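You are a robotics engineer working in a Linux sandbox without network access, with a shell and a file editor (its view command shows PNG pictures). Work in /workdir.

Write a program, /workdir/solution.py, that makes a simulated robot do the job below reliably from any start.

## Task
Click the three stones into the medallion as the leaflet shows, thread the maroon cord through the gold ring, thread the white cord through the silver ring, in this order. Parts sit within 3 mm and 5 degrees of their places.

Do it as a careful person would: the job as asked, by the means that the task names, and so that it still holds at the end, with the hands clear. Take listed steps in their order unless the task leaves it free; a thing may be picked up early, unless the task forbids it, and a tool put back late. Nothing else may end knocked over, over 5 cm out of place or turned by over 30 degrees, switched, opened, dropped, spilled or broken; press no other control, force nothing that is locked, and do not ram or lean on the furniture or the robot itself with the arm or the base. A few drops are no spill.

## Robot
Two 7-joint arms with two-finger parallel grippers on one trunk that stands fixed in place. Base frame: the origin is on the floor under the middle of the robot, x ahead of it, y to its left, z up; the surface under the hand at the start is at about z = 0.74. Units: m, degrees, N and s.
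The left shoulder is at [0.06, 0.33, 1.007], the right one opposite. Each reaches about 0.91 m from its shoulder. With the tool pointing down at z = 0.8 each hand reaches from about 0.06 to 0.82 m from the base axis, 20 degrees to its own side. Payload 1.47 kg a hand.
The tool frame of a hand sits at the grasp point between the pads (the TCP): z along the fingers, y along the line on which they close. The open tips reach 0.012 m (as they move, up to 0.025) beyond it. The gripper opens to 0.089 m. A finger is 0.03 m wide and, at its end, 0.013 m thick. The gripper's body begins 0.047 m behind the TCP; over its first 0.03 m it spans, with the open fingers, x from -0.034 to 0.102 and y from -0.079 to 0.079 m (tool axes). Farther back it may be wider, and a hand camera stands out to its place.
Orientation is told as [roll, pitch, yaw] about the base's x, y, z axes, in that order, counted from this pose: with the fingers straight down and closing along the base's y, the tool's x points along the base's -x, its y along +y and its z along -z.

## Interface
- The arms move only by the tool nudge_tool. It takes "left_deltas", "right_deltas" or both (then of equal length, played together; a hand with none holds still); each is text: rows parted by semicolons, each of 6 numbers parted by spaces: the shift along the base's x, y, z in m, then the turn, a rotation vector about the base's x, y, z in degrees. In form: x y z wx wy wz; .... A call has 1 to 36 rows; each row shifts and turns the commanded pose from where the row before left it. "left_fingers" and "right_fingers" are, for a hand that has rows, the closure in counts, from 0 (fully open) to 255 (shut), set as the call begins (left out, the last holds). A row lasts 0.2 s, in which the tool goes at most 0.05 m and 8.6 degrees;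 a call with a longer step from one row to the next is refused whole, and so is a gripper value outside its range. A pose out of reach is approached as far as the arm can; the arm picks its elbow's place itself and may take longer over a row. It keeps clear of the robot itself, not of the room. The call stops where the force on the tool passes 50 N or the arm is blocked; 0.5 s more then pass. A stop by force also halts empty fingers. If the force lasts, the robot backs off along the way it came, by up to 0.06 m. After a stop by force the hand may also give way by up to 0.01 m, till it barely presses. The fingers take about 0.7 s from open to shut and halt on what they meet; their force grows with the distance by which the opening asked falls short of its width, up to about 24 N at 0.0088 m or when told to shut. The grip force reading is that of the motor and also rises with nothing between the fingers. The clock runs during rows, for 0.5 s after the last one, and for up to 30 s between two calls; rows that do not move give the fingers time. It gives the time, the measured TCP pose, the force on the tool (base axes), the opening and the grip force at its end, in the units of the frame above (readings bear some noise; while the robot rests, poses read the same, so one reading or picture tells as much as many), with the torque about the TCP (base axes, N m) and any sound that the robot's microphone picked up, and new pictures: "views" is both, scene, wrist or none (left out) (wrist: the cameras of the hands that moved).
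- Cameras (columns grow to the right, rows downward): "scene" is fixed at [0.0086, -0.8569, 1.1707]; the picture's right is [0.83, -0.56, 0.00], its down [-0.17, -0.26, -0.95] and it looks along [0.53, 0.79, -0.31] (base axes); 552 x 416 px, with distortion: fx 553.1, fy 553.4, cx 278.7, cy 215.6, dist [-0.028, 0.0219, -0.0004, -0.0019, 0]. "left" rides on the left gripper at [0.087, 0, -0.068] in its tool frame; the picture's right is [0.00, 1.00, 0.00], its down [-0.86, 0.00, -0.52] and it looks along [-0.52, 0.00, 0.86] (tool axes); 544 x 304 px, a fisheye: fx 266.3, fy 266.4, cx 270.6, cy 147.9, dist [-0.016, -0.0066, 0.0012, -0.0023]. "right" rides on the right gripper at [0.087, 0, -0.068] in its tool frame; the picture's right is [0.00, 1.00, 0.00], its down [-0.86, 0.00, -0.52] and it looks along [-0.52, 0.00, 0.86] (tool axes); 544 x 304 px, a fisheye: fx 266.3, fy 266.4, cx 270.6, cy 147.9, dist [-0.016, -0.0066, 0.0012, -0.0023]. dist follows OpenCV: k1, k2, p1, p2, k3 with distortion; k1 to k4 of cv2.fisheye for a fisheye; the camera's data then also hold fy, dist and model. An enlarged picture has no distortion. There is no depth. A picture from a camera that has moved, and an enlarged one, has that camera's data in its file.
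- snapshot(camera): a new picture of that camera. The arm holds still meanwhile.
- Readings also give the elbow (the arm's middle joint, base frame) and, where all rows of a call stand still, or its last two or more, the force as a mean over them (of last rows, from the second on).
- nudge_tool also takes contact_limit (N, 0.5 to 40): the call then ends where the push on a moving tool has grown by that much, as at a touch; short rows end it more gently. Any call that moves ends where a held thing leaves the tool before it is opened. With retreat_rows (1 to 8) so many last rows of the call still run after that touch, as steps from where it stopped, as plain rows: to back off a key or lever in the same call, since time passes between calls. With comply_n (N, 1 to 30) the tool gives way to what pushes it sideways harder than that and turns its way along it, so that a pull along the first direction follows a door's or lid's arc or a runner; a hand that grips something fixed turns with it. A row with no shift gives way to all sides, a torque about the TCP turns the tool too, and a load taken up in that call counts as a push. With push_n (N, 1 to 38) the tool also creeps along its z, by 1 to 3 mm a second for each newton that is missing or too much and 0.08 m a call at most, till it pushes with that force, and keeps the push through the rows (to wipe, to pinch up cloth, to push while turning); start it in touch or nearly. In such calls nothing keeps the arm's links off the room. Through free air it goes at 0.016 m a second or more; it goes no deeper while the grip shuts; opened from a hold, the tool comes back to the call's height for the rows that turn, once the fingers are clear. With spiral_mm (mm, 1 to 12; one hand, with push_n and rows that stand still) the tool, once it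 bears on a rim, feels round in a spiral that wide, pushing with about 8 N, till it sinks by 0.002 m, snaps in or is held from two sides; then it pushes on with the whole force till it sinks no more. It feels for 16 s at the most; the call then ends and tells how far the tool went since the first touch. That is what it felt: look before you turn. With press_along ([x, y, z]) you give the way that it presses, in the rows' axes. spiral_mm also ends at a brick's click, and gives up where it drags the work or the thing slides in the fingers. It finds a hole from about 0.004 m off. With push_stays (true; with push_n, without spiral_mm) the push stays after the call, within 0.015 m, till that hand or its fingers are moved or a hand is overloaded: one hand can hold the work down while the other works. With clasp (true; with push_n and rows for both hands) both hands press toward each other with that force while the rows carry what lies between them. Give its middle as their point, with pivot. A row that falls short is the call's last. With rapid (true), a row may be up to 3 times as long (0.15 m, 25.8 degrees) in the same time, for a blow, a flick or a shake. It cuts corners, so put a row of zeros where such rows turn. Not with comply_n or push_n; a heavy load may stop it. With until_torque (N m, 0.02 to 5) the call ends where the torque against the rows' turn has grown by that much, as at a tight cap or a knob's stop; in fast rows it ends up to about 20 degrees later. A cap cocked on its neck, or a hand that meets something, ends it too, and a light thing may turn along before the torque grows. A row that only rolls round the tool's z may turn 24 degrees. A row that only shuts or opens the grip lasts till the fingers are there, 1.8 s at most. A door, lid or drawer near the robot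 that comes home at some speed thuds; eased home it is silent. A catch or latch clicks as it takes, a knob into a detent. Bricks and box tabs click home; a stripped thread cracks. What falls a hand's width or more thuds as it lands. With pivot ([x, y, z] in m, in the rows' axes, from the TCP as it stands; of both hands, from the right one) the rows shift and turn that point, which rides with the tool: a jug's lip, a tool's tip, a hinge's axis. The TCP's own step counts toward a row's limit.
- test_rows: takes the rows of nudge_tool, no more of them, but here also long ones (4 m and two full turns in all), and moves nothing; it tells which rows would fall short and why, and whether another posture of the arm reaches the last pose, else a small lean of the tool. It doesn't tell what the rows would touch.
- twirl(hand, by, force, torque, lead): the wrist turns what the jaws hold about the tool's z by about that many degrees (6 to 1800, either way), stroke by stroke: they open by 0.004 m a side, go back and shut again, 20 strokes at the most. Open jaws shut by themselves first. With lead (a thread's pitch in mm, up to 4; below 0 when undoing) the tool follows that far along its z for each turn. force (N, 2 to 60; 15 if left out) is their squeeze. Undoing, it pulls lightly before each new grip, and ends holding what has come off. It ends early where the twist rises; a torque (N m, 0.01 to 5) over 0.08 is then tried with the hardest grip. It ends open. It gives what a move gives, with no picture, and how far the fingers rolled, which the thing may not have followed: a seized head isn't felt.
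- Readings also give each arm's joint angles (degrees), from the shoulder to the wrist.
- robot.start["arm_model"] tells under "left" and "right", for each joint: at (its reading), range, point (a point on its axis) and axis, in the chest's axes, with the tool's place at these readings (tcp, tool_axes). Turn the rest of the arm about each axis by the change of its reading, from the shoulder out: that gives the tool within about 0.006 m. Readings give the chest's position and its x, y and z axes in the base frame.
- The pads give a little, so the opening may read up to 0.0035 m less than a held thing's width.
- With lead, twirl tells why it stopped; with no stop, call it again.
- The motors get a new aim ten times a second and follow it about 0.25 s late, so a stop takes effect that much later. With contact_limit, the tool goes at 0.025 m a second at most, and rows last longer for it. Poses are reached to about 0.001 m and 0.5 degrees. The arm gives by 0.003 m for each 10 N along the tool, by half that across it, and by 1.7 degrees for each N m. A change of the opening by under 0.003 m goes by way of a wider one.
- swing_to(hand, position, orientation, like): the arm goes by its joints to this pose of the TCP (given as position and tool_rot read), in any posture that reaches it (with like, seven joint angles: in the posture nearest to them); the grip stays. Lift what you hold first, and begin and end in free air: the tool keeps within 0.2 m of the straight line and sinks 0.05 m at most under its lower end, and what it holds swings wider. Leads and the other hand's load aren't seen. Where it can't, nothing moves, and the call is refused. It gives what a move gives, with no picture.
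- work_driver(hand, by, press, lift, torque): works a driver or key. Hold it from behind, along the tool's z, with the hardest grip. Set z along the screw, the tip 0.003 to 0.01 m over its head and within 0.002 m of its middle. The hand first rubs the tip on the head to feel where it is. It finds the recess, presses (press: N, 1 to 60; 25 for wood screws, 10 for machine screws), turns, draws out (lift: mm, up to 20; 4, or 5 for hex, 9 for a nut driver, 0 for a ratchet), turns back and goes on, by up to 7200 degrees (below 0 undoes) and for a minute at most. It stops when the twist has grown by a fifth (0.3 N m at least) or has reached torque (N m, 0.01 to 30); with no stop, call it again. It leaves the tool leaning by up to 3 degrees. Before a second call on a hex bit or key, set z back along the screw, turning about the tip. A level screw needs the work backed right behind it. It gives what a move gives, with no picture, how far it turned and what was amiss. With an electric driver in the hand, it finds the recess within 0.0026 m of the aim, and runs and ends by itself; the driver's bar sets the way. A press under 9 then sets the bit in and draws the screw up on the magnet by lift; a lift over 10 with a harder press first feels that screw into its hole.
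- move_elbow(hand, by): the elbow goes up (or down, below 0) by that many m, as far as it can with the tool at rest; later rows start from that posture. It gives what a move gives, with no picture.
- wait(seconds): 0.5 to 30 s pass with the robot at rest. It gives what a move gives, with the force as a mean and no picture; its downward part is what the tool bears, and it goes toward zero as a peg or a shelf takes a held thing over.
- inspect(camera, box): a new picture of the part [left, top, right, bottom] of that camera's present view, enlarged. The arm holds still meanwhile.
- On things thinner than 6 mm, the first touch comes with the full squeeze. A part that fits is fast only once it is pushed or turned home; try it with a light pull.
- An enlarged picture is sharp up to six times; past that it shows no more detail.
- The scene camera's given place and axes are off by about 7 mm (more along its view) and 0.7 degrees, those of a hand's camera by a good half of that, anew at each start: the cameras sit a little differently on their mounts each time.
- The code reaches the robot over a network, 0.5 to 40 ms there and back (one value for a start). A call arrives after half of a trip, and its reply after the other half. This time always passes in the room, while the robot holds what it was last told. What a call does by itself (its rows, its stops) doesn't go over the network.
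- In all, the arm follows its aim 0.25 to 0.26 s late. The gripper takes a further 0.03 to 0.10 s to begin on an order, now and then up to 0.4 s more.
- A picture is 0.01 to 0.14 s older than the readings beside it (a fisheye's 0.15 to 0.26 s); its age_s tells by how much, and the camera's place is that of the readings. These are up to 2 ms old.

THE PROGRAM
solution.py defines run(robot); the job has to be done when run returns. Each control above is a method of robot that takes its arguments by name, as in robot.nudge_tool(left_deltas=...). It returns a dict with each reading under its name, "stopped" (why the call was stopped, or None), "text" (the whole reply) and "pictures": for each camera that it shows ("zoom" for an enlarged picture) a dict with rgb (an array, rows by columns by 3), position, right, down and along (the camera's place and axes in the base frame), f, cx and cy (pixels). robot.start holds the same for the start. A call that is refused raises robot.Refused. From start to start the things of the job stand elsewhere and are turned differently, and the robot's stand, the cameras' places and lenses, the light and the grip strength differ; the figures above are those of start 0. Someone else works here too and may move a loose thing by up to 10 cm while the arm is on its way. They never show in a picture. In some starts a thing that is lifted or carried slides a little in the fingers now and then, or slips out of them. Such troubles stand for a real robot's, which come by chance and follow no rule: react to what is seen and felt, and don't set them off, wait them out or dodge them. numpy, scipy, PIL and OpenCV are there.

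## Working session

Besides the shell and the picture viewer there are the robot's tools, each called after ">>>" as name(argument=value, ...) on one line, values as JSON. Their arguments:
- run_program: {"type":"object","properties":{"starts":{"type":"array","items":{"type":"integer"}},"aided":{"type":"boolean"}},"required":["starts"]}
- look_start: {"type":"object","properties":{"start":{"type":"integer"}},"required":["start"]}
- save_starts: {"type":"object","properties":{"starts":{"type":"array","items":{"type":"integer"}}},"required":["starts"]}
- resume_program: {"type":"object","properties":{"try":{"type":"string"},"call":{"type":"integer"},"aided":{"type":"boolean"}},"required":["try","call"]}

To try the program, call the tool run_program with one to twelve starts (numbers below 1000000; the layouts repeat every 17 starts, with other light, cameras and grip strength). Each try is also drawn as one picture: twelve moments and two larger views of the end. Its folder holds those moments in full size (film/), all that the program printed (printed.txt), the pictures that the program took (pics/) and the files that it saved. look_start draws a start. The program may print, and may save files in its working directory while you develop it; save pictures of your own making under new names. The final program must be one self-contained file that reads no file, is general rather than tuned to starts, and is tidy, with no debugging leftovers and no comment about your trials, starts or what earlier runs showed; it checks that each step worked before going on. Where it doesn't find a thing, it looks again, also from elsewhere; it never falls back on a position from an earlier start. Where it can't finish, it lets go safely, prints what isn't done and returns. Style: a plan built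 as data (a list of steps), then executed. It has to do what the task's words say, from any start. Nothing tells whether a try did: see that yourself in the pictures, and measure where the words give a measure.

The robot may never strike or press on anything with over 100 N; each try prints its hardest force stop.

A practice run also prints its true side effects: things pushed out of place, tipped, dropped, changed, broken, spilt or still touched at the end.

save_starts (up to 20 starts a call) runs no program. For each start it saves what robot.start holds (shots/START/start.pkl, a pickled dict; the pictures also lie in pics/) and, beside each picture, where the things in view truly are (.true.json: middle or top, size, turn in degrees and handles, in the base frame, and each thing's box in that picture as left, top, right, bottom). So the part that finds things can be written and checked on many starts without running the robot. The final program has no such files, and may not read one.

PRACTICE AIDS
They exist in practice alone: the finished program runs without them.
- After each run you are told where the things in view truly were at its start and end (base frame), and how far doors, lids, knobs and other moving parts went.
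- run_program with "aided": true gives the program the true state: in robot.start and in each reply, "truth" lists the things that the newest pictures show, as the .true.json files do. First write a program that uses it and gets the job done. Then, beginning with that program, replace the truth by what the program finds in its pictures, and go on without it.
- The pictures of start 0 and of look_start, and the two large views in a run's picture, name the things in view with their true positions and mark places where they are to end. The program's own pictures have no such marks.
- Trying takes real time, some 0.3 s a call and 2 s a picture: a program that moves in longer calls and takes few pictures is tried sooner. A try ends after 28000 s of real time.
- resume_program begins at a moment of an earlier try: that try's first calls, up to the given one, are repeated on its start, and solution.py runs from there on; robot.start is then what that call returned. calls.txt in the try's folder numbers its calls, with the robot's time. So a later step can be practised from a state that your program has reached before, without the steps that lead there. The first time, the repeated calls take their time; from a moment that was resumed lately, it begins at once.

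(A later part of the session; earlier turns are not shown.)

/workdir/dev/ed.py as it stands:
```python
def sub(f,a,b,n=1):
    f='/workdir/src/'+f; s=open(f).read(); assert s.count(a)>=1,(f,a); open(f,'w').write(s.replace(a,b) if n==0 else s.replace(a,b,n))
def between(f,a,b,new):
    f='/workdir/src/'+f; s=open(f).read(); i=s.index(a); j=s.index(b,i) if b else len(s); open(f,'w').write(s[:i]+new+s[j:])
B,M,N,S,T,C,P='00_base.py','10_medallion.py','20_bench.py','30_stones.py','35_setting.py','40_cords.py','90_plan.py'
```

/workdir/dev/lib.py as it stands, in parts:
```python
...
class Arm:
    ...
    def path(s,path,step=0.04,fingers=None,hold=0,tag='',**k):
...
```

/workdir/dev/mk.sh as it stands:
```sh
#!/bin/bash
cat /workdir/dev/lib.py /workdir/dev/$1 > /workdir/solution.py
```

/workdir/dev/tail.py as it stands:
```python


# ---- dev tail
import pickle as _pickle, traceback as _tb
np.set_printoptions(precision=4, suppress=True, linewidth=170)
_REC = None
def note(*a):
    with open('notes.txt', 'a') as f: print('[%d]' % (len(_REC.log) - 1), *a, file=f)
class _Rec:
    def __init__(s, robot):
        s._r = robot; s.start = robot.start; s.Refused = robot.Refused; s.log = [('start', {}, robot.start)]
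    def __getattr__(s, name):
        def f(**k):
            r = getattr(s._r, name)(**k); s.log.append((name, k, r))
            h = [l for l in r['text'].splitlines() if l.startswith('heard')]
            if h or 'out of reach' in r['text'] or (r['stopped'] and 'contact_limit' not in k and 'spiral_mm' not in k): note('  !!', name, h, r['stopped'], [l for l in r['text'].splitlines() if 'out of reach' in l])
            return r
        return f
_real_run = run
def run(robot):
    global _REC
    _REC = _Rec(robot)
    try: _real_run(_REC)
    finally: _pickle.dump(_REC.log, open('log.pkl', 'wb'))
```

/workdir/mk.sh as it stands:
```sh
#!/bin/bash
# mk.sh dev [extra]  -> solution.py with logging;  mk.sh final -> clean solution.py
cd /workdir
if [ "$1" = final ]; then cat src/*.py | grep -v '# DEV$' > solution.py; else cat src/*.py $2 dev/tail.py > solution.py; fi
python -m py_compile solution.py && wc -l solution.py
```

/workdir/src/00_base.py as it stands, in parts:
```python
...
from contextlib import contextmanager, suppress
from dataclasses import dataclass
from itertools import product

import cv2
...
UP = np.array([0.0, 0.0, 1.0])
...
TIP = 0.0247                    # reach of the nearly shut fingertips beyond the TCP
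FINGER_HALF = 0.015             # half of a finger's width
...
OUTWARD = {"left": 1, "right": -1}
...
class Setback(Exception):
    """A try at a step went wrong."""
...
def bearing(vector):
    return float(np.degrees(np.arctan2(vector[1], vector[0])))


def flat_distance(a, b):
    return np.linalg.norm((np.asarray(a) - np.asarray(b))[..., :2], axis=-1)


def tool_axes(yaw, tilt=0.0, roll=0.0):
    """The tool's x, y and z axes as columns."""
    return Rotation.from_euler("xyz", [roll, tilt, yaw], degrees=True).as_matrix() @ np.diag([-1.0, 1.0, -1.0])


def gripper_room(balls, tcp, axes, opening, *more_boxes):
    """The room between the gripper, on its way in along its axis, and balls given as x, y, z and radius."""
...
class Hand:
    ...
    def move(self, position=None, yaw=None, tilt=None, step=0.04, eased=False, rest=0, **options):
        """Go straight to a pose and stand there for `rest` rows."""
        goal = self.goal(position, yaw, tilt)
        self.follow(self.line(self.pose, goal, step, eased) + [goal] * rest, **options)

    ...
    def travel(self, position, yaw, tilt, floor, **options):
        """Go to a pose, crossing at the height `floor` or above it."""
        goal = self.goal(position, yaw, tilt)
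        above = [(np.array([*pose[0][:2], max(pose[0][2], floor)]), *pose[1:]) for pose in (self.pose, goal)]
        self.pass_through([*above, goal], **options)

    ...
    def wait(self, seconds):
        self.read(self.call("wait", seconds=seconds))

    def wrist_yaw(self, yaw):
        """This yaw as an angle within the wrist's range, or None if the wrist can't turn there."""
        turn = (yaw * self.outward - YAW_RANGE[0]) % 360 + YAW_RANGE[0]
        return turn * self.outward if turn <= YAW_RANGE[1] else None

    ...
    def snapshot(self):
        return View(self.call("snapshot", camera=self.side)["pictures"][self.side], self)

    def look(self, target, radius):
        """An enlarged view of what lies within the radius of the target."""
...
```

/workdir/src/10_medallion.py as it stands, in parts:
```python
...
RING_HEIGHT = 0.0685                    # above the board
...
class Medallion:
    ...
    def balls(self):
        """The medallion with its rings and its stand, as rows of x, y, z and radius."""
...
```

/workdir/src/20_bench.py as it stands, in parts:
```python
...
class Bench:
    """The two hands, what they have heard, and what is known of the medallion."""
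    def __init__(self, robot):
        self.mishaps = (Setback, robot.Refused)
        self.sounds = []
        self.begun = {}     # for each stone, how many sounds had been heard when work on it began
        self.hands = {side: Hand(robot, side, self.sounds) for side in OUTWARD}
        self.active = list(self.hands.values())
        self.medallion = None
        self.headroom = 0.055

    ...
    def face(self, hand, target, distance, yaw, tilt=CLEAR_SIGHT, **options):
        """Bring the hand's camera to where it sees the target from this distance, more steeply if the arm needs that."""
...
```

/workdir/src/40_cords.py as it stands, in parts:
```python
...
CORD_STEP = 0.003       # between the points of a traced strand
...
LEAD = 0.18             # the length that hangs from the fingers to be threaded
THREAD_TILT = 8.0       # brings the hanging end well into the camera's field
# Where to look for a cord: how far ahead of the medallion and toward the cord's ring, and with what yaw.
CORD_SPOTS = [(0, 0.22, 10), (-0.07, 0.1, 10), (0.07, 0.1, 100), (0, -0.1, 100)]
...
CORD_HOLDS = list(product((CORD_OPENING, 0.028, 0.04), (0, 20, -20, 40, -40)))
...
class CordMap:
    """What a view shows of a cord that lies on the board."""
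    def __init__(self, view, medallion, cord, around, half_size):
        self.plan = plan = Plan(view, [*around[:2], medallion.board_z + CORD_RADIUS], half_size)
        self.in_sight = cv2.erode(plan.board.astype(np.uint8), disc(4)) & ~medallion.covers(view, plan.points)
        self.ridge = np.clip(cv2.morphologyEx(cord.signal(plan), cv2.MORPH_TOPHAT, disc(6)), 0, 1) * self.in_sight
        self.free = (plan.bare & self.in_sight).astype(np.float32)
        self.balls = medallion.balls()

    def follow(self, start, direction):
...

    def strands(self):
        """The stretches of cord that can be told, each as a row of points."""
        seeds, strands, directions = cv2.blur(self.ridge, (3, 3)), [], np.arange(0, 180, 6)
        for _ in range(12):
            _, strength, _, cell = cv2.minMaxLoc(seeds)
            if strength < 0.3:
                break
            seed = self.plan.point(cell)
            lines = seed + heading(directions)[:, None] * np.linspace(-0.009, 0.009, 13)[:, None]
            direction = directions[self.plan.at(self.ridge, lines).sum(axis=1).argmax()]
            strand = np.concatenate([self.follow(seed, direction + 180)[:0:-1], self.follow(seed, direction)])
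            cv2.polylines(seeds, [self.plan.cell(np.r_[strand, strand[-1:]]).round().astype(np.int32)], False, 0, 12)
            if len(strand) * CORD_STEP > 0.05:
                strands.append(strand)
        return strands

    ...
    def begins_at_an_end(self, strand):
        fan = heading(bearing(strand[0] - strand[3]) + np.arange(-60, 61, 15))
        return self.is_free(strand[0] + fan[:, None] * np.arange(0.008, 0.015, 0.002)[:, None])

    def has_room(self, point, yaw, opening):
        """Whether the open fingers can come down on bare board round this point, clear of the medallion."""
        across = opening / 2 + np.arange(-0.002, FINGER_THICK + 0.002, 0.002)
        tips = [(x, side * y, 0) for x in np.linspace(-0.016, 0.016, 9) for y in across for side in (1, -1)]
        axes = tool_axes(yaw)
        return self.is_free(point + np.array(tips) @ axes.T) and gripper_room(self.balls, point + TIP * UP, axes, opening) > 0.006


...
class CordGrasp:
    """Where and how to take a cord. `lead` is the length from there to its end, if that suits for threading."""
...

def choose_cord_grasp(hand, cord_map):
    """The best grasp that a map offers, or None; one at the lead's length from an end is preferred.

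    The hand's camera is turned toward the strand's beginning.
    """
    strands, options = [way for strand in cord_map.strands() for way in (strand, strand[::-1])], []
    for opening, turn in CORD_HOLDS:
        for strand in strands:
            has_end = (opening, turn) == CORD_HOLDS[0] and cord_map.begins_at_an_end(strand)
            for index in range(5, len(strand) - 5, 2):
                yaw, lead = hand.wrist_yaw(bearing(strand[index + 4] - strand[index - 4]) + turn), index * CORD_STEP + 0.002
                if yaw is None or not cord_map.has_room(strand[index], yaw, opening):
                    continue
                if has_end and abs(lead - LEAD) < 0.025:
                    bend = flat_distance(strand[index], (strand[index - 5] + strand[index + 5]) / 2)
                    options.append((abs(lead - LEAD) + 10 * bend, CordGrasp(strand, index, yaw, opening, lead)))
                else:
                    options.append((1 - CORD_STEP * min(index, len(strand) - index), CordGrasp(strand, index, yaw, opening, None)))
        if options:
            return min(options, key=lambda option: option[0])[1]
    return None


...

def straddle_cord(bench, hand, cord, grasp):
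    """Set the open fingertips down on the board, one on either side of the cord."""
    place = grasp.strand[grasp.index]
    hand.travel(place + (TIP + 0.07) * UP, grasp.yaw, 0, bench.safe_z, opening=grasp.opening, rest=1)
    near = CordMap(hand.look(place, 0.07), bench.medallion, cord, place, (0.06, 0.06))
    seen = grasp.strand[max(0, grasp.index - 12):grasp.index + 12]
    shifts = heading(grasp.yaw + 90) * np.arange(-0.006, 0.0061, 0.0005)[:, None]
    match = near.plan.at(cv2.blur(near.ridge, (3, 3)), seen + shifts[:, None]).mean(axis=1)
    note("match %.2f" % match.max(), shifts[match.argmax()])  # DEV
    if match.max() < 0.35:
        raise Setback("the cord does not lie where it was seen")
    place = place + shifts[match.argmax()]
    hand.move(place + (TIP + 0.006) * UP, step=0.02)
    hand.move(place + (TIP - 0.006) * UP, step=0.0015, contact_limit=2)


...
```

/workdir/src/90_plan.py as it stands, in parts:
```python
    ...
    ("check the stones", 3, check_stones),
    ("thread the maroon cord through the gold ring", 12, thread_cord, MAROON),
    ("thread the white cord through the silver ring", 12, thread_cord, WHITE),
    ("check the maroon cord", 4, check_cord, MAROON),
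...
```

>>> run_program(starts=[79,80,81,82,83,84,85,86,87,88,89,90])

```text
start 79: the program ran to its end; ended at 502 s after 318 calls; force stops 0; side effects: none; picture: runs/030_start79/film.png
truly, at the start (base frame, m): green stone middle [0.276, 0.011, 0.757], turned -17.0 degrees; red stone middle [0.267, 0.105, 0.757], turned -76.0 degrees; blue stone middle [0.371, -0.053, 0.757], turned -101.0 degrees; maroon cord middle [0.394, 0.294, 0.753]; gold ring top [0.395, 0.094, 0.821], turned 0.0 degrees; white cord middle [0.394, -0.182, 0.753]; silver ring top [0.395, 0.016, 0.821], turned -180.0 degrees; gold medallion middle [0.395, 0.055, 0.821], turned -90.0 degrees; yellow work board middle [0.385, 0.055, 0.778], turned -90.0 degrees; yellow rope middle [0.598, -0.115, 0.747]; red rope brass end middle [0.628, -0.148, 0.748], turned 178.0 degrees; yellow rope brass end middle [0.598, 0.043, 0.748], turned -1.0 degrees; yellow rope brass end middle [0.598, -0.273, 0.748], turned 178.0 degrees; blue rope middle [0.598, 0.225, 0.747]
truly, at the end (base frame, m): green stone middle [0.396, 0.055, 0.82], turned 107.0 degrees; red stone middle [0.376, 0.055, 0.82], turned 46.0 degrees; blue stone middle [0.416, 0.055, 0.82], turned -31.0 degrees; maroon cord middle [0.423, 0.114, 0.774]; gold ring top [0.396, 0.094, 0.821], turned -1.0 degrees; white cord middle [0.411, 0.004, 0.772]; silver ring top [0.395, 0.016, 0.821], turned 179.0 degrees; blue napkin middle [0.332, -0.567, 0.754]; red tea towel middle [0.542, -0.554, 0.756]; blue rope brass end middle [0.598, 0.338, 0.748], turned -1.0 degrees
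The green stone slipped out of the fingers.
The job is done.

start 80: the program ran to its end; ended at 555 s after 364 calls; force stops 0; side effects: none; picture: runs/030_start80/film.png
truly, at the start (base frame, m): green stone middle [0.301, -0.012, 0.757], turned 65.0 degrees; red stone middle [0.3, -0.249, 0.757], turned -30.0 degrees; blue stone middle [0.352, -0.061, 0.757], turned 89.0 degrees; maroon cord middle [0.444, 0.144, 0.753]; gold ring top [0.445, -0.056, 0.821], turned 0.0 degrees; white cord middle [0.444, -0.332, 0.753]; silver ring top [0.445, -0.134, 0.821], turned -180.0 degrees; gold medallion middle [0.445, -0.095, 0.821], turned -90.0 degrees; yellow work board middle [0.435, -0.095, 0.778], turned -90.0 degrees; yellow rope middle [0.648, -0.265, 0.747]; red rope brass end middle [0.678, -0.298, 0.748], turned 178.0 degrees; yellow rope brass end middle [0.648, -0.107, 0.748], turned -1.0 degrees
truly, at the end (base frame, m): green stone middle [0.445, -0.096, 0.82], turned 168.0 degrees; red stone middle [0.425, -0.096, 0.82], turned 134.0 degrees; blue stone middle [0.465, -0.095, 0.82], turned -74.0 degrees; maroon cord middle [0.478, -0.012, 0.772]; gold ring top [0.444, -0.057, 0.821], turned 1.0 degrees; white cord middle [0.463, -0.164, 0.773]; silver ring top [0.446, -0.135, 0.821], turned -179.0 degrees; blue napkin middle [0.382, -0.717, 0.754]
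The green stone slipped out of the fingers.
The red stone slipped out of the fingers.
The blue stone slipped out of the fingers.
The job is done.

start 81: the program ran to its end; ended at 677 s after 445 calls; force stops 0; side effects: none; picture: runs/030_start81/film.png
truly, at the start (base frame, m): green stone middle [0.368, 0.178, 0.757], turned 81.0 degrees; red stone middle [0.299, -0.075, 0.757], turned -122.0 degrees; blue stone middle [0.41, 0.088, 0.757], turned -28.0 degrees; maroon cord middle [0.444, 0.244, 0.753]; gold ring top [0.445, 0.044, 0.821], turned 0.0 degrees; white cord middle [0.444, -0.232, 0.753]; silver ring top [0.445, -0.034, 0.821], turned -180.0 degrees; gold medallion middle [0.445, 0.005, 0.821], turned -90.0 degrees; yellow work board middle [0.435, 0.005, 0.778], turned -90.0 degrees; blue rope middle [0.648, 0.175, 0.747]; blue rope brass end middle [0.648, 0.288, 0.748], turned -1.0 degrees; blue rope brass end middle [0.648, 0.062, 0.748], turned 178.0 degrees; red rope brass end middle [0.678, 0.208, 0.748], turned -1.0 degrees; yellow rope brass end middle [0.648, -0.007, 0.748], turned -1.0 degrees; red rope middle [0.678, 0.005, 0.746]
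truly, at the end (base frame, m): green stone middle [0.446, 0.006, 0.82], turned 134.0 degrees; red stone middle [0.426, 0.006, 0.82], turned 106.0 degrees; blue stone middle [0.466, 0.005, 0.82], turned -119.0 degrees; maroon cord middle [0.485, 0.088, 0.772]; gold ring top [0.446, 0.044, 0.821], turned -1.0 degrees; white cord middle [0.441, -0.061, 0.767]; silver ring top [0.445, -0.033, 0.821], turned 179.0 degrees; blue napkin middle [0.382, -0.617, 0.754]; red tea towel middle [0.592, -0.604, 0.756]
The blue stone slipped out of the fingers.
Trying to thread the white cord through the silver ring: it slipped out of the fingers.
Trying to thread the white cord through the silver ring: no end of the cord lay free.
Trying to thread the white cord through the silver ring: it slipped out of the fingers.
Trying to thread the white cord through the silver ring: the white cord was not found.
Trying to thread the white cord through the silver ring: the white cord was not found.
Trying to thread the white cord through the silver ring: the white cord was not found.
Trying to thread the white cord through the silver ring: the white cord was not found.
Trying to thread the white cord through the silver ring: the white cord was not found.
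Trying to thread the white cord through the silver ring: the white cord was not found.
Trying to thread the white cord through the silver ring: the white cord was not found.
Trying to thread the white cord through the silver ring: the white cord was not found.
Trying to thread the white cord through the silver ring: the white cord was not found.
Not done: thread the white cord through the silver ring; check the maroon cord; check the stones again.

start 82: the program ran to its end; ended at 610 s after 377 calls; force stops 0; side effects: none; picture: runs/030_start82/film.png
truly, at the start (base frame, m): green stone middle [0.249, -0.126, 0.757], turned 122.0 degrees; red stone middle [0.264, -0.075, 0.757], turned -91.0 degrees; blue stone middle [0.36, -0.049, 0.757], turned 68.0 degrees; maroon cord middle [0.394, 0.294, 0.753]; gold ring top [0.395, 0.094, 0.821], turned 0.0 degrees; white cord middle [0.394, -0.182, 0.753]; silver ring top [0.395, 0.016, 0.821], turned -180.0 degrees; gold medallion middle [0.395, 0.055, 0.821], turned -90.0 degrees; yellow rope middle [0.598, -0.115, 0.747]; yellow rope brass end middle [0.598, -0.273, 0.748], turned 178.0 degrees; red rope brass end middle [0.628, -0.148, 0.748], turned 178.0 degrees; yellow work board middle [0.385, 0.055, 0.778], turned -90.0 degrees; yellow rope brass end middle [0.598, 0.043, 0.748], turned -1.0 degrees; red rope middle [0.628, 0.055, 0.746]; blue rope brass end middle [0.598, 0.112, 0.748], turned 178.0 degrees
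truly, at the end (base frame, m): green stone middle [0.395, 0.054, 0.82], turned 170.0 degrees; red stone middle [0.375, 0.054, 0.82], turned -5.0 degrees; blue stone middle [0.415, 0.054, 0.82], turned 146.0 degrees; maroon cord middle [0.432, 0.14, 0.772]; gold ring top [0.395, 0.093, 0.821], turned 0.0 degrees; white cord middle [0.399, -0.018, 0.769]; silver ring top [0.395, 0.015, 0.821], turned -180.0 degrees; blue napkin middle [0.332, -0.567, 0.754]; red tea towel middle [0.542, -0.554, 0.756]; blue rope brass end middle [0.598, 0.338, 0.748], turned -1.0 degrees
Trying to click in the red stone: the stone does not stand where it was seen.
Trying to thread the white cord through the silver ring: it slipped out of the fingers.
Trying to thread the white cord through the silver ring: no end of the cord lay free.
Trying to thread the white cord through the silver ring: it slipped out of the fingers.
The job is done.

start 83: the program ran to its end; ended at 455 s after 312 calls; force stops 0; side effects: none; picture: runs/030_start83/film.png
truly, at the start (base frame, m): green stone middle [0.388, 0.076, 0.757], turned 8.0 degrees; red stone middle [0.387, 0.033, 0.757], turned 5.0 degrees; blue stone middle [0.354, 0.022, 0.757], turned -60.0 degrees; maroon cord middle [0.444, 0.244, 0.753]; gold ring top [0.445, 0.044, 0.821], turned 0.0 degrees; white cord middle [0.444, -0.232, 0.753]; silver ring top [0.445, -0.034, 0.821], turned -180.0 degrees; gold medallion middle [0.445, 0.005, 0.821], turned -90.0 degrees; yellow work board middle [0.435, 0.005, 0.778], turned -90.0 degrees; blue rope middle [0.648, 0.175, 0.747]; blue rope brass end middle [0.648, 0.288, 0.748], turned -1.0 degrees; red rope brass end middle [0.678, 0.208, 0.748],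 turned -1.0 degrees; blue rope brass end middle [0.648, 0.062, 0.748], turned 178.0 degrees; yellow rope middle [0.648, -0.165, 0.747]; yellow rope brass end middle [0.648, -0.007, 0.748], turned -1.0 degrees
truly, at the end (base frame, m): green stone middle [0.446, 0.005, 0.82], turned -173.0 degrees; red stone middle [0.426, 0.006, 0.82], turned -10.0 degrees; blue stone middle [0.466, 0.005, 0.82], turned 80.0 degrees; maroon cord middle [0.481, 0.064, 0.773]; gold ring top [0.447, 0.044, 0.821], turned -2.0 degrees; white cord middle [0.46, -0.063, 0.773]; silver ring top [0.445, -0.034, 0.821], turned 178.0 degrees; blue napkin middle [0.382, -0.617, 0.754]; red tea towel middle [0.592, -0.604, 0.756]
The green stone slipped out of the fingers.
The job is done.

start 84: the program ran to its end; ended at 626 s after 370 calls; force stops 0; side effects: none; picture: runs/030_start84/film.png
truly, at the start (base frame, m): green stone middle [0.299, -0.186, 0.757], turned 85.0 degrees; red stone middle [0.321, 0.06, 0.757], turned 43.0 degrees; blue stone middle [0.313, 0.017, 0.757], turned -150.0 degrees; maroon cord middle [0.394, 0.094, 0.753]; gold ring top [0.395, -0.106, 0.821], turned 0.0 degrees; white cord middle [0.394, -0.382, 0.753]; silver ring top [0.395, -0.184, 0.821], turned -180.0 degrees; gold medallion middle [0.395, -0.145, 0.821], turned -90.0 degrees; yellow work board middle [0.385, -0.145, 0.778], turned -90.0 degrees; blue rope middle [0.598, 0.025, 0.747]; blue rope brass end middle [0.598, 0.138, 0.748], turned -1.0 degrees; red rope brass end middle [0.628, 0.058, 0.748], turned -1.0 degrees; blue rope brass end middle [0.598, -0.088, 0.748], turned 178.0 degrees; yellow rope brass end middle [0.598, -0.157, 0.748], turned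 -1.0 degrees; red rope middle [0.628, -0.145, 0.746]
truly, at the end (base frame, m): green stone middle [0.396, -0.145, 0.82], turned -68.0 degrees; red stone middle [0.376, -0.144, 0.82], turned -42.0 degrees; blue stone middle [0.416, -0.146, 0.82], turned -104.0 degrees; maroon cord middle [0.489, -0.064, 0.772]; gold ring top [0.397, -0.106, 0.821], turned -2.0 degrees; white cord middle [0.394, -0.382, 0.753]; silver ring top [0.394, -0.184, 0.821], turned 178.0 degrees; gold medallion middle [0.396, -0.145, 0.821], turned -92.0 degrees; yellow rope brass end middle [0.598, -0.473, 0.748], turned 178.0 degrees; blue napkin middle [0.332, -0.767, 0.754]; yellow rope middle [0.598, -0.315, 0.747]
Trying to thread the maroon cord through the gold ring: it slipped out of the fingers.
Trying to thread the maroon cord through the gold ring: it slipped out of the fingers.
Trying to thread the maroon cord through the gold ring: it slipped out of the fingers.
Trying to thread the maroon cord through the gold ring: the cord does not lie where it was seen.
Trying to thread the maroon cord through the gold ring: the cord does not lie where it was seen.
Trying to thread the maroon cord through the gold ring: the cord does not lie where it was seen.
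Trying to thread the maroon cord through the gold ring: the cord does not lie where it was seen.
Trying to thread the maroon cord through the gold ring: the cord does not lie where it was seen.
Trying to thread the maroon cord through the gold ring: the cord does not lie where it was seen.
Trying to thread the maroon cord through the gold ring: the cord does not lie where it was seen.
Trying to thread the maroon cord through the gold ring: the cord does not lie where it was seen.
Trying to thread the maroon cord through the gold ring: the cord does not lie where it was seen.
Not done: thread the maroon cord through the gold ring; thread the white cord through the silver ring; check the maroon cord; check the stones again.

start 85: the program ran to its end; ended at 447 s after 290 calls; force stops 0; side effects: none; picture: runs/030_start85/film.png
truly, at the start (base frame, m): green stone middle [0.341, 0.088, 0.757], turned 143.0 degrees; red stone middle [0.271, -0.188, 0.757], turned 172.0 degrees; blue stone middle [0.305, 0.062, 0.757], turned -45.0 degrees; maroon cord middle [0.394, 0.094, 0.753]; gold ring top [0.395, -0.106, 0.821], turned 0.0 degrees; white cord middle [0.394, -0.382, 0.753]; silver ring top [0.395, -0.184, 0.821], turned -180.0 degrees; gold medallion middle [0.395, -0.145, 0.821], turned -90.0 degrees; yellow work board middle [0.385, -0.145, 0.778], turned -90.0 degrees; blue rope brass end middle [0.598, 0.138, 0.748], turned -1.0 degrees; blue rope middle [0.598, 0.025, 0.747]; red rope brass end middle [0.628, 0.058, 0.748], turned -1.0 degrees
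truly, at the end (base frame, m): green stone middle [0.395, -0.146, 0.82], turned 132.0 degrees; red stone middle [0.375, -0.145, 0.82], turned 40.0 degrees; blue stone middle [0.415, -0.147, 0.82], turned 11.0 degrees; maroon cord middle [0.418, -0.089, 0.773]; gold ring top [0.397, -0.107, 0.821], turned -3.0 degrees; white cord middle [0.434, -0.233, 0.773]; silver ring top [0.393, -0.184, 0.821], turned 177.0 degrees; gold medallion middle [0.395, -0.146, 0.821], turned -93.0 degrees; yellow rope brass end middle [0.598, -0.473, 0.748], turned 178.0 degrees; blue napkin middle [0.332, -0.767, 0.754]; yellow rope middle [0.598, -0.315, 0.747]
The job is done.

start 86: the program ran to its end; ended at 465 s after 296 calls; force stops 0; side effects: none; picture: runs/030_start86/film.png
truly, at the start (base frame, m): green stone middle [0.264, -0.223, 0.757], turned 143.0 degrees; red stone middle [0.232, -0.036, 0.757], turned 54.0 degrees; blue stone middle [0.261, -0.115, 0.757], turned -101.0 degrees; maroon cord middle [0.394, 0.144, 0.753]; gold ring top [0.395, -0.056, 0.821], turned 0.0 degrees; white cord middle [0.394, -0.332, 0.753]; silver ring top [0.395, -0.134, 0.821], turned -180.0 degrees; gold medallion middle [0.395, -0.095, 0.821], turned -90.0 degrees; yellow work board middle [0.385, -0.095, 0.778], turned -90.0 degrees; yellow rope middle [0.598, -0.265, 0.747]; blue rope middle [0.598, 0.075, 0.747]; blue rope brass end middle [0.598, 0.188, 0.748], turned -1.0 degrees; red rope brass end middle [0.628, 0.108, 0.748], turned -1.0 degrees; red rope brass end middle [0.628, -0.298, 0.748], turned 178.0 degrees; yellow rope brass end middle [0.598, -0.107, 0.748], turned -1.0 degrees; blue rope brass end middle [0.598, -0.038, 0.748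], turned 178.0 degrees
truly, at the end (base frame, m): green stone middle [0.396, -0.095, 0.82], turned 107.0 degrees; red stone middle [0.376, -0.094, 0.82], turned -82.0 degrees; blue stone middle [0.416, -0.096, 0.82], turned -44.0 degrees; maroon cord middle [0.408, -0.023, 0.773]; gold ring top [0.397, -0.056, 0.821], turned -2.0 degrees; white cord middle [0.429, -0.182, 0.772]; silver ring top [0.394, -0.134, 0.821], turned 178.0 degrees; blue napkin middle [0.332, -0.717, 0.754]; yellow rope brass end middle [0.598, -0.423, 0.748], turned 178.0 degrees; red tea towel middle [0.542, -0.704, 0.756]
The job is done.

start 87: the program ran to its end; ended at 442 s after 285 calls; force stops 0; side effects: none; picture: runs/030_start87/film.png
truly, at the start (base frame, m): green stone middle [0.241, -0.115, 0.757], turned 124.0 degrees; red stone middle [0.332, -0.073, 0.757], turned 28.0 degrees; blue stone middle [0.248, 0.139, 0.757], turned 166.0 degrees; maroon cord middle [0.394, 0.244, 0.753]; gold ring top [0.395, 0.044, 0.821], turned 0.0 degrees; white cord middle [0.394, -0.232, 0.753]; silver ring top [0.395, -0.034, 0.821], turned -180.0 degrees; gold medallion middle [0.395, 0.005, 0.821], turned -90.0 degrees; yellow work board middle [0.385, 0.005, 0.778], turned -90.0 degrees; yellow rope middle [0.598, -0.165, 0.747]; red rope brass end middle [0.628, -0.198, 0.748], turned 178.0 degrees; yellow rope brass end middle [0.598, -0.007, 0.748], turned -1.0 degrees; yellow rope brass end middle [0.598, -0.323, 0.748], turned 178.0 degrees
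truly, at the end (base frame, m): green stone middle [0.394, 0.005, 0.82], turned 164.0 degrees; red stone middle [0.374, 0.004, 0.82], turned 27.0 degrees; blue stone middle [0.414, 0.005, 0.82], turned 104.0 degrees; maroon cord middle [0.421, 0.092, 0.773]; gold ring top [0.394, 0.043, 0.821], turned 1.0 degrees; white cord middle [0.433, -0.079, 0.772]; silver ring top [0.395, -0.034, 0.821], turned -179.0 degrees; blue napkin middle [0.332, -0.617, 0.754]; red tea towel middle [0.542, -0.604, 0.756]; yellow rope brass end middle [0.598, -0.323, 0.748], turned 178.0 degrees
The job is done.

start 88: the program ran to its end; ended at 428 s after 280 calls; force stops 0; side effects: none; picture: runs/030_start88/film.png
truly, at the start (base frame, m): green stone middle [0.286, -0.138, 0.757], turned 16.0 degrees; red stone middle [0.241, -0.022, 0.757], turned 5.0 degrees; blue stone middle [0.334, -0.072, 0.757], turned -177.0 degrees; maroon cord middle [0.394, 0.244, 0.753]; gold ring top [0.395, 0.044, 0.821], turned 0.0 degrees; white cord middle [0.394, -0.232, 0.753]; silver ring top [0.395, -0.034, 0.821], turned -180.0 degrees; gold medallion middle [0.395, 0.005, 0.821], turned -90.0 degrees; yellow work board middle [0.385, 0.005, 0.778], turned -90.0 degrees; yellow rope middle [0.598, -0.165, 0.747]; blue rope brass end middle [0.598, 0.062, 0.748], turned 178.0 degrees; yellow rope brass end middle [0.598, -0.323, 0.748], turned 178.0 degrees; blue rope middle [0.598, 0.175, 0.747]; red rope brass end middle [0.628, -0.198, 0.748], turned 178.0 degrees; yellow rope brass end middle [0.598, -0.007, 0.748], turned -1.0 degrees; red rope brass end middle [0.628, 0.208, 0.748], turned -1.0 degrees
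truly, at the end (base frame, m): green stone middle [0.396, 0.005, 0.82], turned 63.0 degrees; red stone middle [0.376, 0.007, 0.82], turned -135.0 degrees; blue stone middle [0.416, 0.004, 0.82], turned -69.0 degrees; maroon cord middle [0.413, 0.057, 0.771]; gold ring top [0.399, 0.044, 0.821], turned -4.0 degrees; white cord middle [0.404, -0.048, 0.772]; silver ring top [0.393, -0.033, 0.821], turned 176.0 degrees; blue napkin middle [0.332, -0.617, 0.754]; red tea towel middle [0.542, -0.604, 0.756]; yellow rope brass end middle [0.598, -0.323, 0.748], turned 178.0 degrees
The job is done.

start 89: the program ran to its end; ended at 445 s after 293 calls; force stops 0; side effects: none; picture: runs/030_start89/film.png
truly, at the start (base frame, m): green stone middle [0.278, -0.168, 0.757], turned -105.0 degrees; red stone middle [0.341, -0.024, 0.757], turned -39.0 degrees; blue stone middle [0.309, 0.179, 0.757], turned 36.0 degrees; maroon cord middle [0.394, 0.194, 0.753]; gold ring top [0.395, -0.006, 0.821], turned 0.0 degrees; white cord middle [0.394, -0.282, 0.753]; silver ring top [0.395, -0.084, 0.821], turned -180.0 degrees; gold medallion middle [0.395, -0.045, 0.821], turned -90.0 degrees; yellow work board middle [0.385, -0.045, 0.778], turned -90.0 degrees
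truly, at the end (base frame, m): green stone middle [0.395, -0.045, 0.82], turned -151.0 degrees; red stone middle [0.375, -0.046, 0.82], turned -29.0 degrees; blue stone middle [0.414, -0.043, 0.82], turned 85.0 degrees; maroon cord middle [0.422, 0.014, 0.771]; gold ring top [0.392, -0.006, 0.821], turned 4.0 degrees; white cord middle [0.418, -0.095, 0.771]; silver ring top [0.397, -0.084, 0.821], turned -176.0 degrees; blue napkin middle [0.332, -0.667, 0.754]; red tea towel middle [0.541, -0.654, 0.756]; yellow rope brass end middle [0.598, -0.373, 0.748], turned 178.0 degrees
The job is done.

start 90: the program ran to its end; ended at 649 s after 404 calls; force stops 0; side effects: none; picture: runs/030_start90/film.png
truly, at the start (base frame, m): green stone middle [0.354, 0.213, 0.757], turned 142.0 degrees; red stone middle [0.302, 0.042, 0.757], turned 145.0 degrees; blue stone middle [0.359, -0.116, 0.757], turned 98.0 degrees; maroon cord middle [0.394, 0.244, 0.753]; gold ring top [0.395, 0.044, 0.821], turned 0.0 degrees; white cord middle [0.394, -0.232, 0.753]; silver ring top [0.395, -0.034, 0.821], turned -180.0 degrees; gold medallion middle [0.395, 0.005, 0.821], turned -90.0 degrees; yellow work board middle [0.385, 0.005, 0.778], turned -90.0 degrees; blue rope middle [0.598, 0.175, 0.747]; blue rope brass end middle [0.598, 0.062, 0.748], turned 178.0 degrees; yellow rope middle [0.598, -0.165, 0.747]; red rope brass end middle [0.628, 0.208, 0.748], turned -1.0 degrees; yellow rope brass end middle [0.598, -0.007, 0.748], turned -1.0 degrees; blue rope brass end middle [0.598, 0.288, 0.748], turned -1.0 degrees; red rope middle [0.628, 0.005, 0.746]
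truly, at the end (base frame, m): green stone middle [0.396, 0.005, 0.82], turned -167.0 degrees; red stone middle [0.376, 0.005, 0.82], turned -161.0 degrees; blue stone middle [0.416, 0.005, 0.82], turned 149.0 degrees; maroon cord middle [0.433, 0.089, 0.772]; gold ring top [0.396, 0.044, 0.821], turned 0.0 degrees; white cord middle [0.413, -0.049, 0.772]; silver ring top [0.396, -0.034, 0.821], turned 180.0 degrees; blue napkin middle [0.332, -0.617, 0.754]; red tea towel middle [0.541, -0.604, 0.756]; yellow rope brass end middle [0.598, -0.323, 0.748], turned 178.0 degrees
Trying to click in the red stone: the fingers met something on their way to the stone.
Trying to thread the white cord through the silver ring: it slipped out of the fingers.
Trying to thread the white cord through the silver ring: no end of the cord lay free.
Trying to thread the white cord through the silver ring: it slipped out of the fingers.
The job is done.
```

```bash
cd /workdir && cat > dev/last.py <<'EOF'
import sys,glob,os
from PIL import Image, ImageDraw
ims=[]
for a in sys.argv[2:]:
    d,n=a.split(':')
    for f in sorted(glob.glob(d+'/pics/*zoom*.png'))[-int(n):]:
        im=Image.open(f).convert('RGB').resize((330,330)); ImageDraw.Draw(im).text((4,4),d[-2:]+' '+os.path.basename(f),fill=(0,0,255)); ims.append(im)
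c=int(sys.argv[1]); r=(len(ims)+c-1)//c
o=Image.new('RGB',(330*c,330*r))
for i,im in enumerate(ims): o.paste(im,(330*(i%c),330*(i//c)))
o.save('/tmp/a.png')
EOF
python dev/last.py 4 runs/030_start81:4 runs/030_start84:4
```

```text
(no output)
```

View /tmp/a.png

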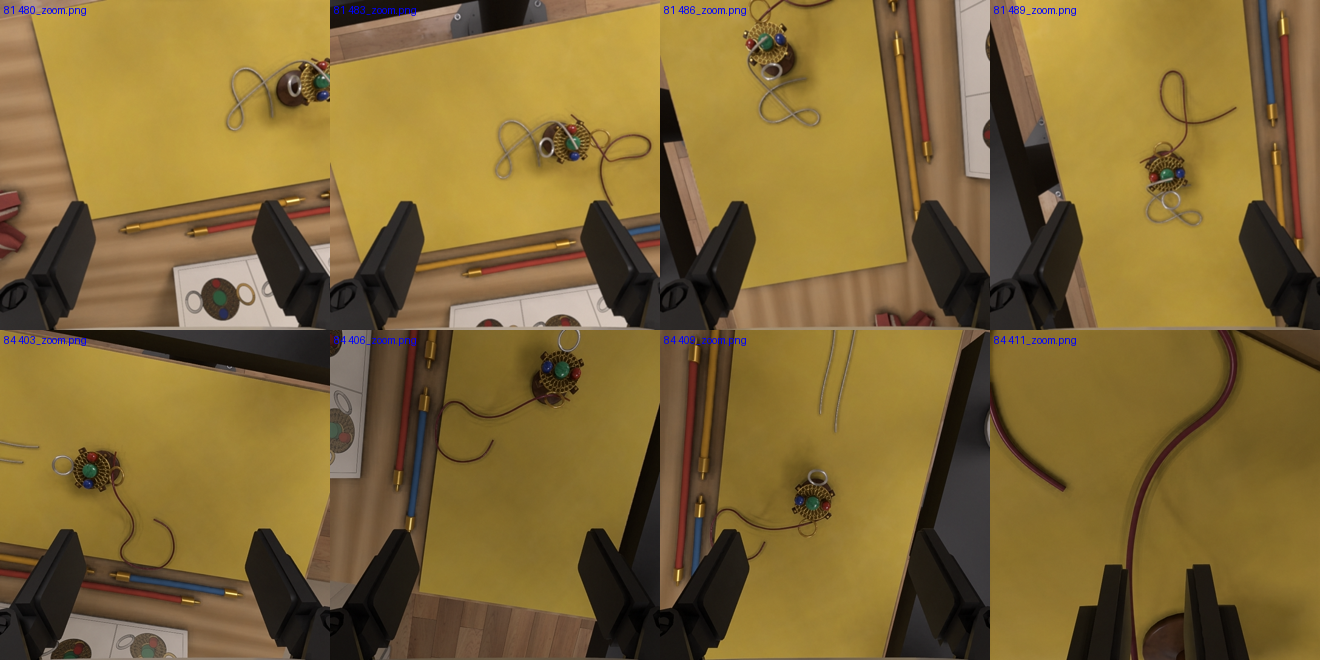

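```bash
cd /workdir/dev && python - <<'EOF'
from ed import *
sub(B,'from dataclasses import dataclass\n','from dataclasses import dataclass\nfrom functools import cached_property\n')
sub(N,'''        self.begun = {}     # for each stone, how many sounds had been heard when work on it began
''','''        self.begun = {}     # for each stone, how many sounds had been heard when work on it began
        self.tried = []     # the places at which a cord has been reached for
''')
sub(C,'''    def strands(self):''','''    @cached_property
    def strands(self):''')
sub(C,'''        self.balls = medallion.balls()
''','''        self.middle, self.balls = medallion.centre, medallion.balls()
''')
sub(C,'''THREAD_TILT = 8.0 ''','''RAKE_TILT = 45.0        # lets the fingertips come in under a ring
THREAD_TILT = 8.0 ''')
between(C,'def choose_cord_grasp','def straddle_cord','''def choose_cord_grasp(hand, cord_map, tried):
    """The best new grasp that a map offers, with the hand's camera toward the strand's beginning, or None.

    Best is one at the lead's length from an end, next one in a strand's middle and far from the medallion.
    """
    strands, options = [way for strand in cord_map.strands for way in (strand, strand[::-1])], []
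    for opening, turn in CORD_HOLDS:
        for strand in strands:
            has_end = (opening, turn) == CORD_HOLDS[0] and cord_map.begins_at_an_end(strand)
            for index in range(5, len(strand) - 5, 2):
                point, lead = strand[index], index * CORD_STEP + 0.002
                yaw = hand.wrist_yaw(bearing(strand[index + 4] - strand[index - 4]) + turn)
                is_new = all(flat_distance(point, place) > 0.02 for place in tried)
                if yaw is None or not is_new or not cord_map.has_room(point, yaw, opening):
                    continue
                if has_end and abs(lead - LEAD) < 0.025:
                    cost = abs(lead - LEAD) + 10 * flat_distance(point, (strand[index - 5] + strand[index + 5]) / 2)
                else:
                    inside = CORD_STEP * min(index, len(strand) - index)
                    cost, lead = 1 - inside - 2 * min(flat_distance(point, cord_map.middle), 0.15), None
                options.append((cost, CordGrasp(strand, index, yaw, opening, lead)))
        if options:
            return min(options, key=lambda option: option[0])[1]
    return None


def rake_cord(bench, hand, strands, outward):
    """Draw the cord away from the medallion with the shut fingertips, along the lane that crosses most of it."""
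    middle, across, lanes = bench.medallion.centre, np.cross(outward, UP), np.arange(-0.1, 0.101, 0.01)
    points = np.concatenate(strands) - middle
    crossing = np.concatenate([abs(np.gradient(strand @ across)) for strand in strands]) * (points @ outward > 0.06)
    lane = lanes[((abs(points @ across - lanes[:, None]) < 0.012) @ crossing).argmax()]
    yaw = hand.wrist_yaw(bearing(outward))
    axes = tool_axes(yaw, RAKE_TILT)
    start = middle + lane * across + 0.045 * outward + (0.008 - RING_HEIGHT) * UP - axes @ [-FINGER_HALF, 0, TIP]
    hand.travel(start - 0.1 * axes[:, 2], yaw, RAKE_TILT, bench.safe_z, opening=0)
    hand.move(start, step=0.01)
    hand.move(start - 0.012 * UP, step=0.0015, contact_limit=2)
    note("rake", lane, (hand.position - start) * 1e3, gripper_room(bench.medallion.balls(), hand.position, axes, 0))  # DEV
    hand.move(hand.aim + 0.2 * outward, step=0.01, push_n=2, press_along=[0, 0, -1])
    note("raked", (hand.position - start) * 1e3)  # DEV
    hand.move(hand.aim - 0.02 * outward + 0.03 * UP, step=0.01)


def find_cord(bench, hand, cord, outward):
    """Look over the board, from several places if need be, for a grasp. A cord that offers none is raked out."""
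    fallback, strands = None, []
    for x, out, yaw in CORD_SPOTS:
        spot = bench.medallion.centre + [x, 0, -RING_HEIGHT] + out * outward
        bench.face(hand, spot, 0.38, yaw * hand.outward, 22, opening=0.089)
        cord_map = CordMap(hand.look(spot, 0.3), bench.medallion, cord, spot, (0.25, 0.26))
        grasp = choose_cord_grasp(hand, cord_map, bench.tried)
        note("cord", cord.name, grasp and (len(grasp.strand), (grasp.strand[grasp.index] - bench.medallion.centre)[:2], round(grasp.yaw), grasp.opening, grasp.lead))  # DEV
        if grasp and grasp.lead:
            return grasp
        fallback, strands = fallback or grasp, strands + cord_map.strands
    if fallback:
        return fallback
    if not strands:
        raise Setback(f"the {cord.name} cord was not found")
    rake_cord(bench, hand, strands, outward)
    raise Setback("the fingers had no room round the cord")


''')
sub(C,'''    place = grasp.strand[grasp.index]
''','''    place = grasp.strand[grasp.index]
    bench.tried.append(place)
''')
sub(P,'''gold ring", 12,''','''gold ring", 16,''')
sub(P,'''silver ring", 12,''','''silver ring", 16,''')
EOF
cat > x_resume.py <<'EOF'

_init = Bench.__init__
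def init(self, robot):
    start = dict(robot.wait(seconds=0.5)); start['pictures'] = {s: robot.snapshot(camera=s)['pictures'][s] for s in OUTWARD}
    robot.start = start; _init(self, robot)
Bench.__init__ = init
PLAN = PLAN[:3] + PLAN[FIRST:]
EOF
(echo "FIRST=8"; cat x_resume.py) > /tmp/r.py; cd ..; ./mk.sh dev /tmp/r.py; tail -3 runs/030_start81/calls.txt | cut -c1-120;  tail -3 runs/030_start84/calls.txt | cut -c1-120
```

```text
1428 solution.py
443 673.4 s nudge_tool
444 674.1 s nudge_tool
445 676.9 s swing_to
368 618.2 s nudge_tool
369 620.5 s nudge_tool
370 625.5 s swing_to
```

```bash
cd /workdir && ls && cat mk.sh && wc -l src/*.py solution.py && ls runs | tail -20 && cat /tmp/r.py
```

```text
__pycache__
dev
mk.sh
mont.py
pics
runs
shots
solution.py
src
src_v1
start0
#!/bin/bash
# mk.sh dev [extra]  -> solution.py with logging;  mk.sh final -> clean solution.py
cd /workdir
if [ "$1" = final ]; then cat src/*.py | grep -v '# DEV$' > solution.py; else cat src/*.py $2 dev/tail.py > solution.py; fi
python -m py_compile solution.py && wc -l solution.py
   339 src/00_base.py
   151 src/10_medallion.py
   104 src/20_bench.py
   182 src/30_stones.py
   260 src/35_setting.py
   314 src/40_cords.py
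    46 src/90_plan.py
  1428 solution.py
  2824 total
027_start71
027_start74
027_start75
027_start76
027_start77
027_start78
028_start73
029_start73
030_start79
030_start80
030_start81
030_start82
030_start83
030_start84
030_start85
030_start86
030_start87
030_start88
030_start89
030_start90
FIRST=8

_init = Bench.__init__
def init(self, robot):
    start = dict(robot.wait(seconds=0.5)); start['pictures'] = {s: robot.snapshot(camera=s)['pictures'][s] for s in OUTWARD}
    robot.start = start; _init(self, robot)
Bench.__init__ = init
PLAN = PLAN[:3] + PLAN[FIRST:]
```

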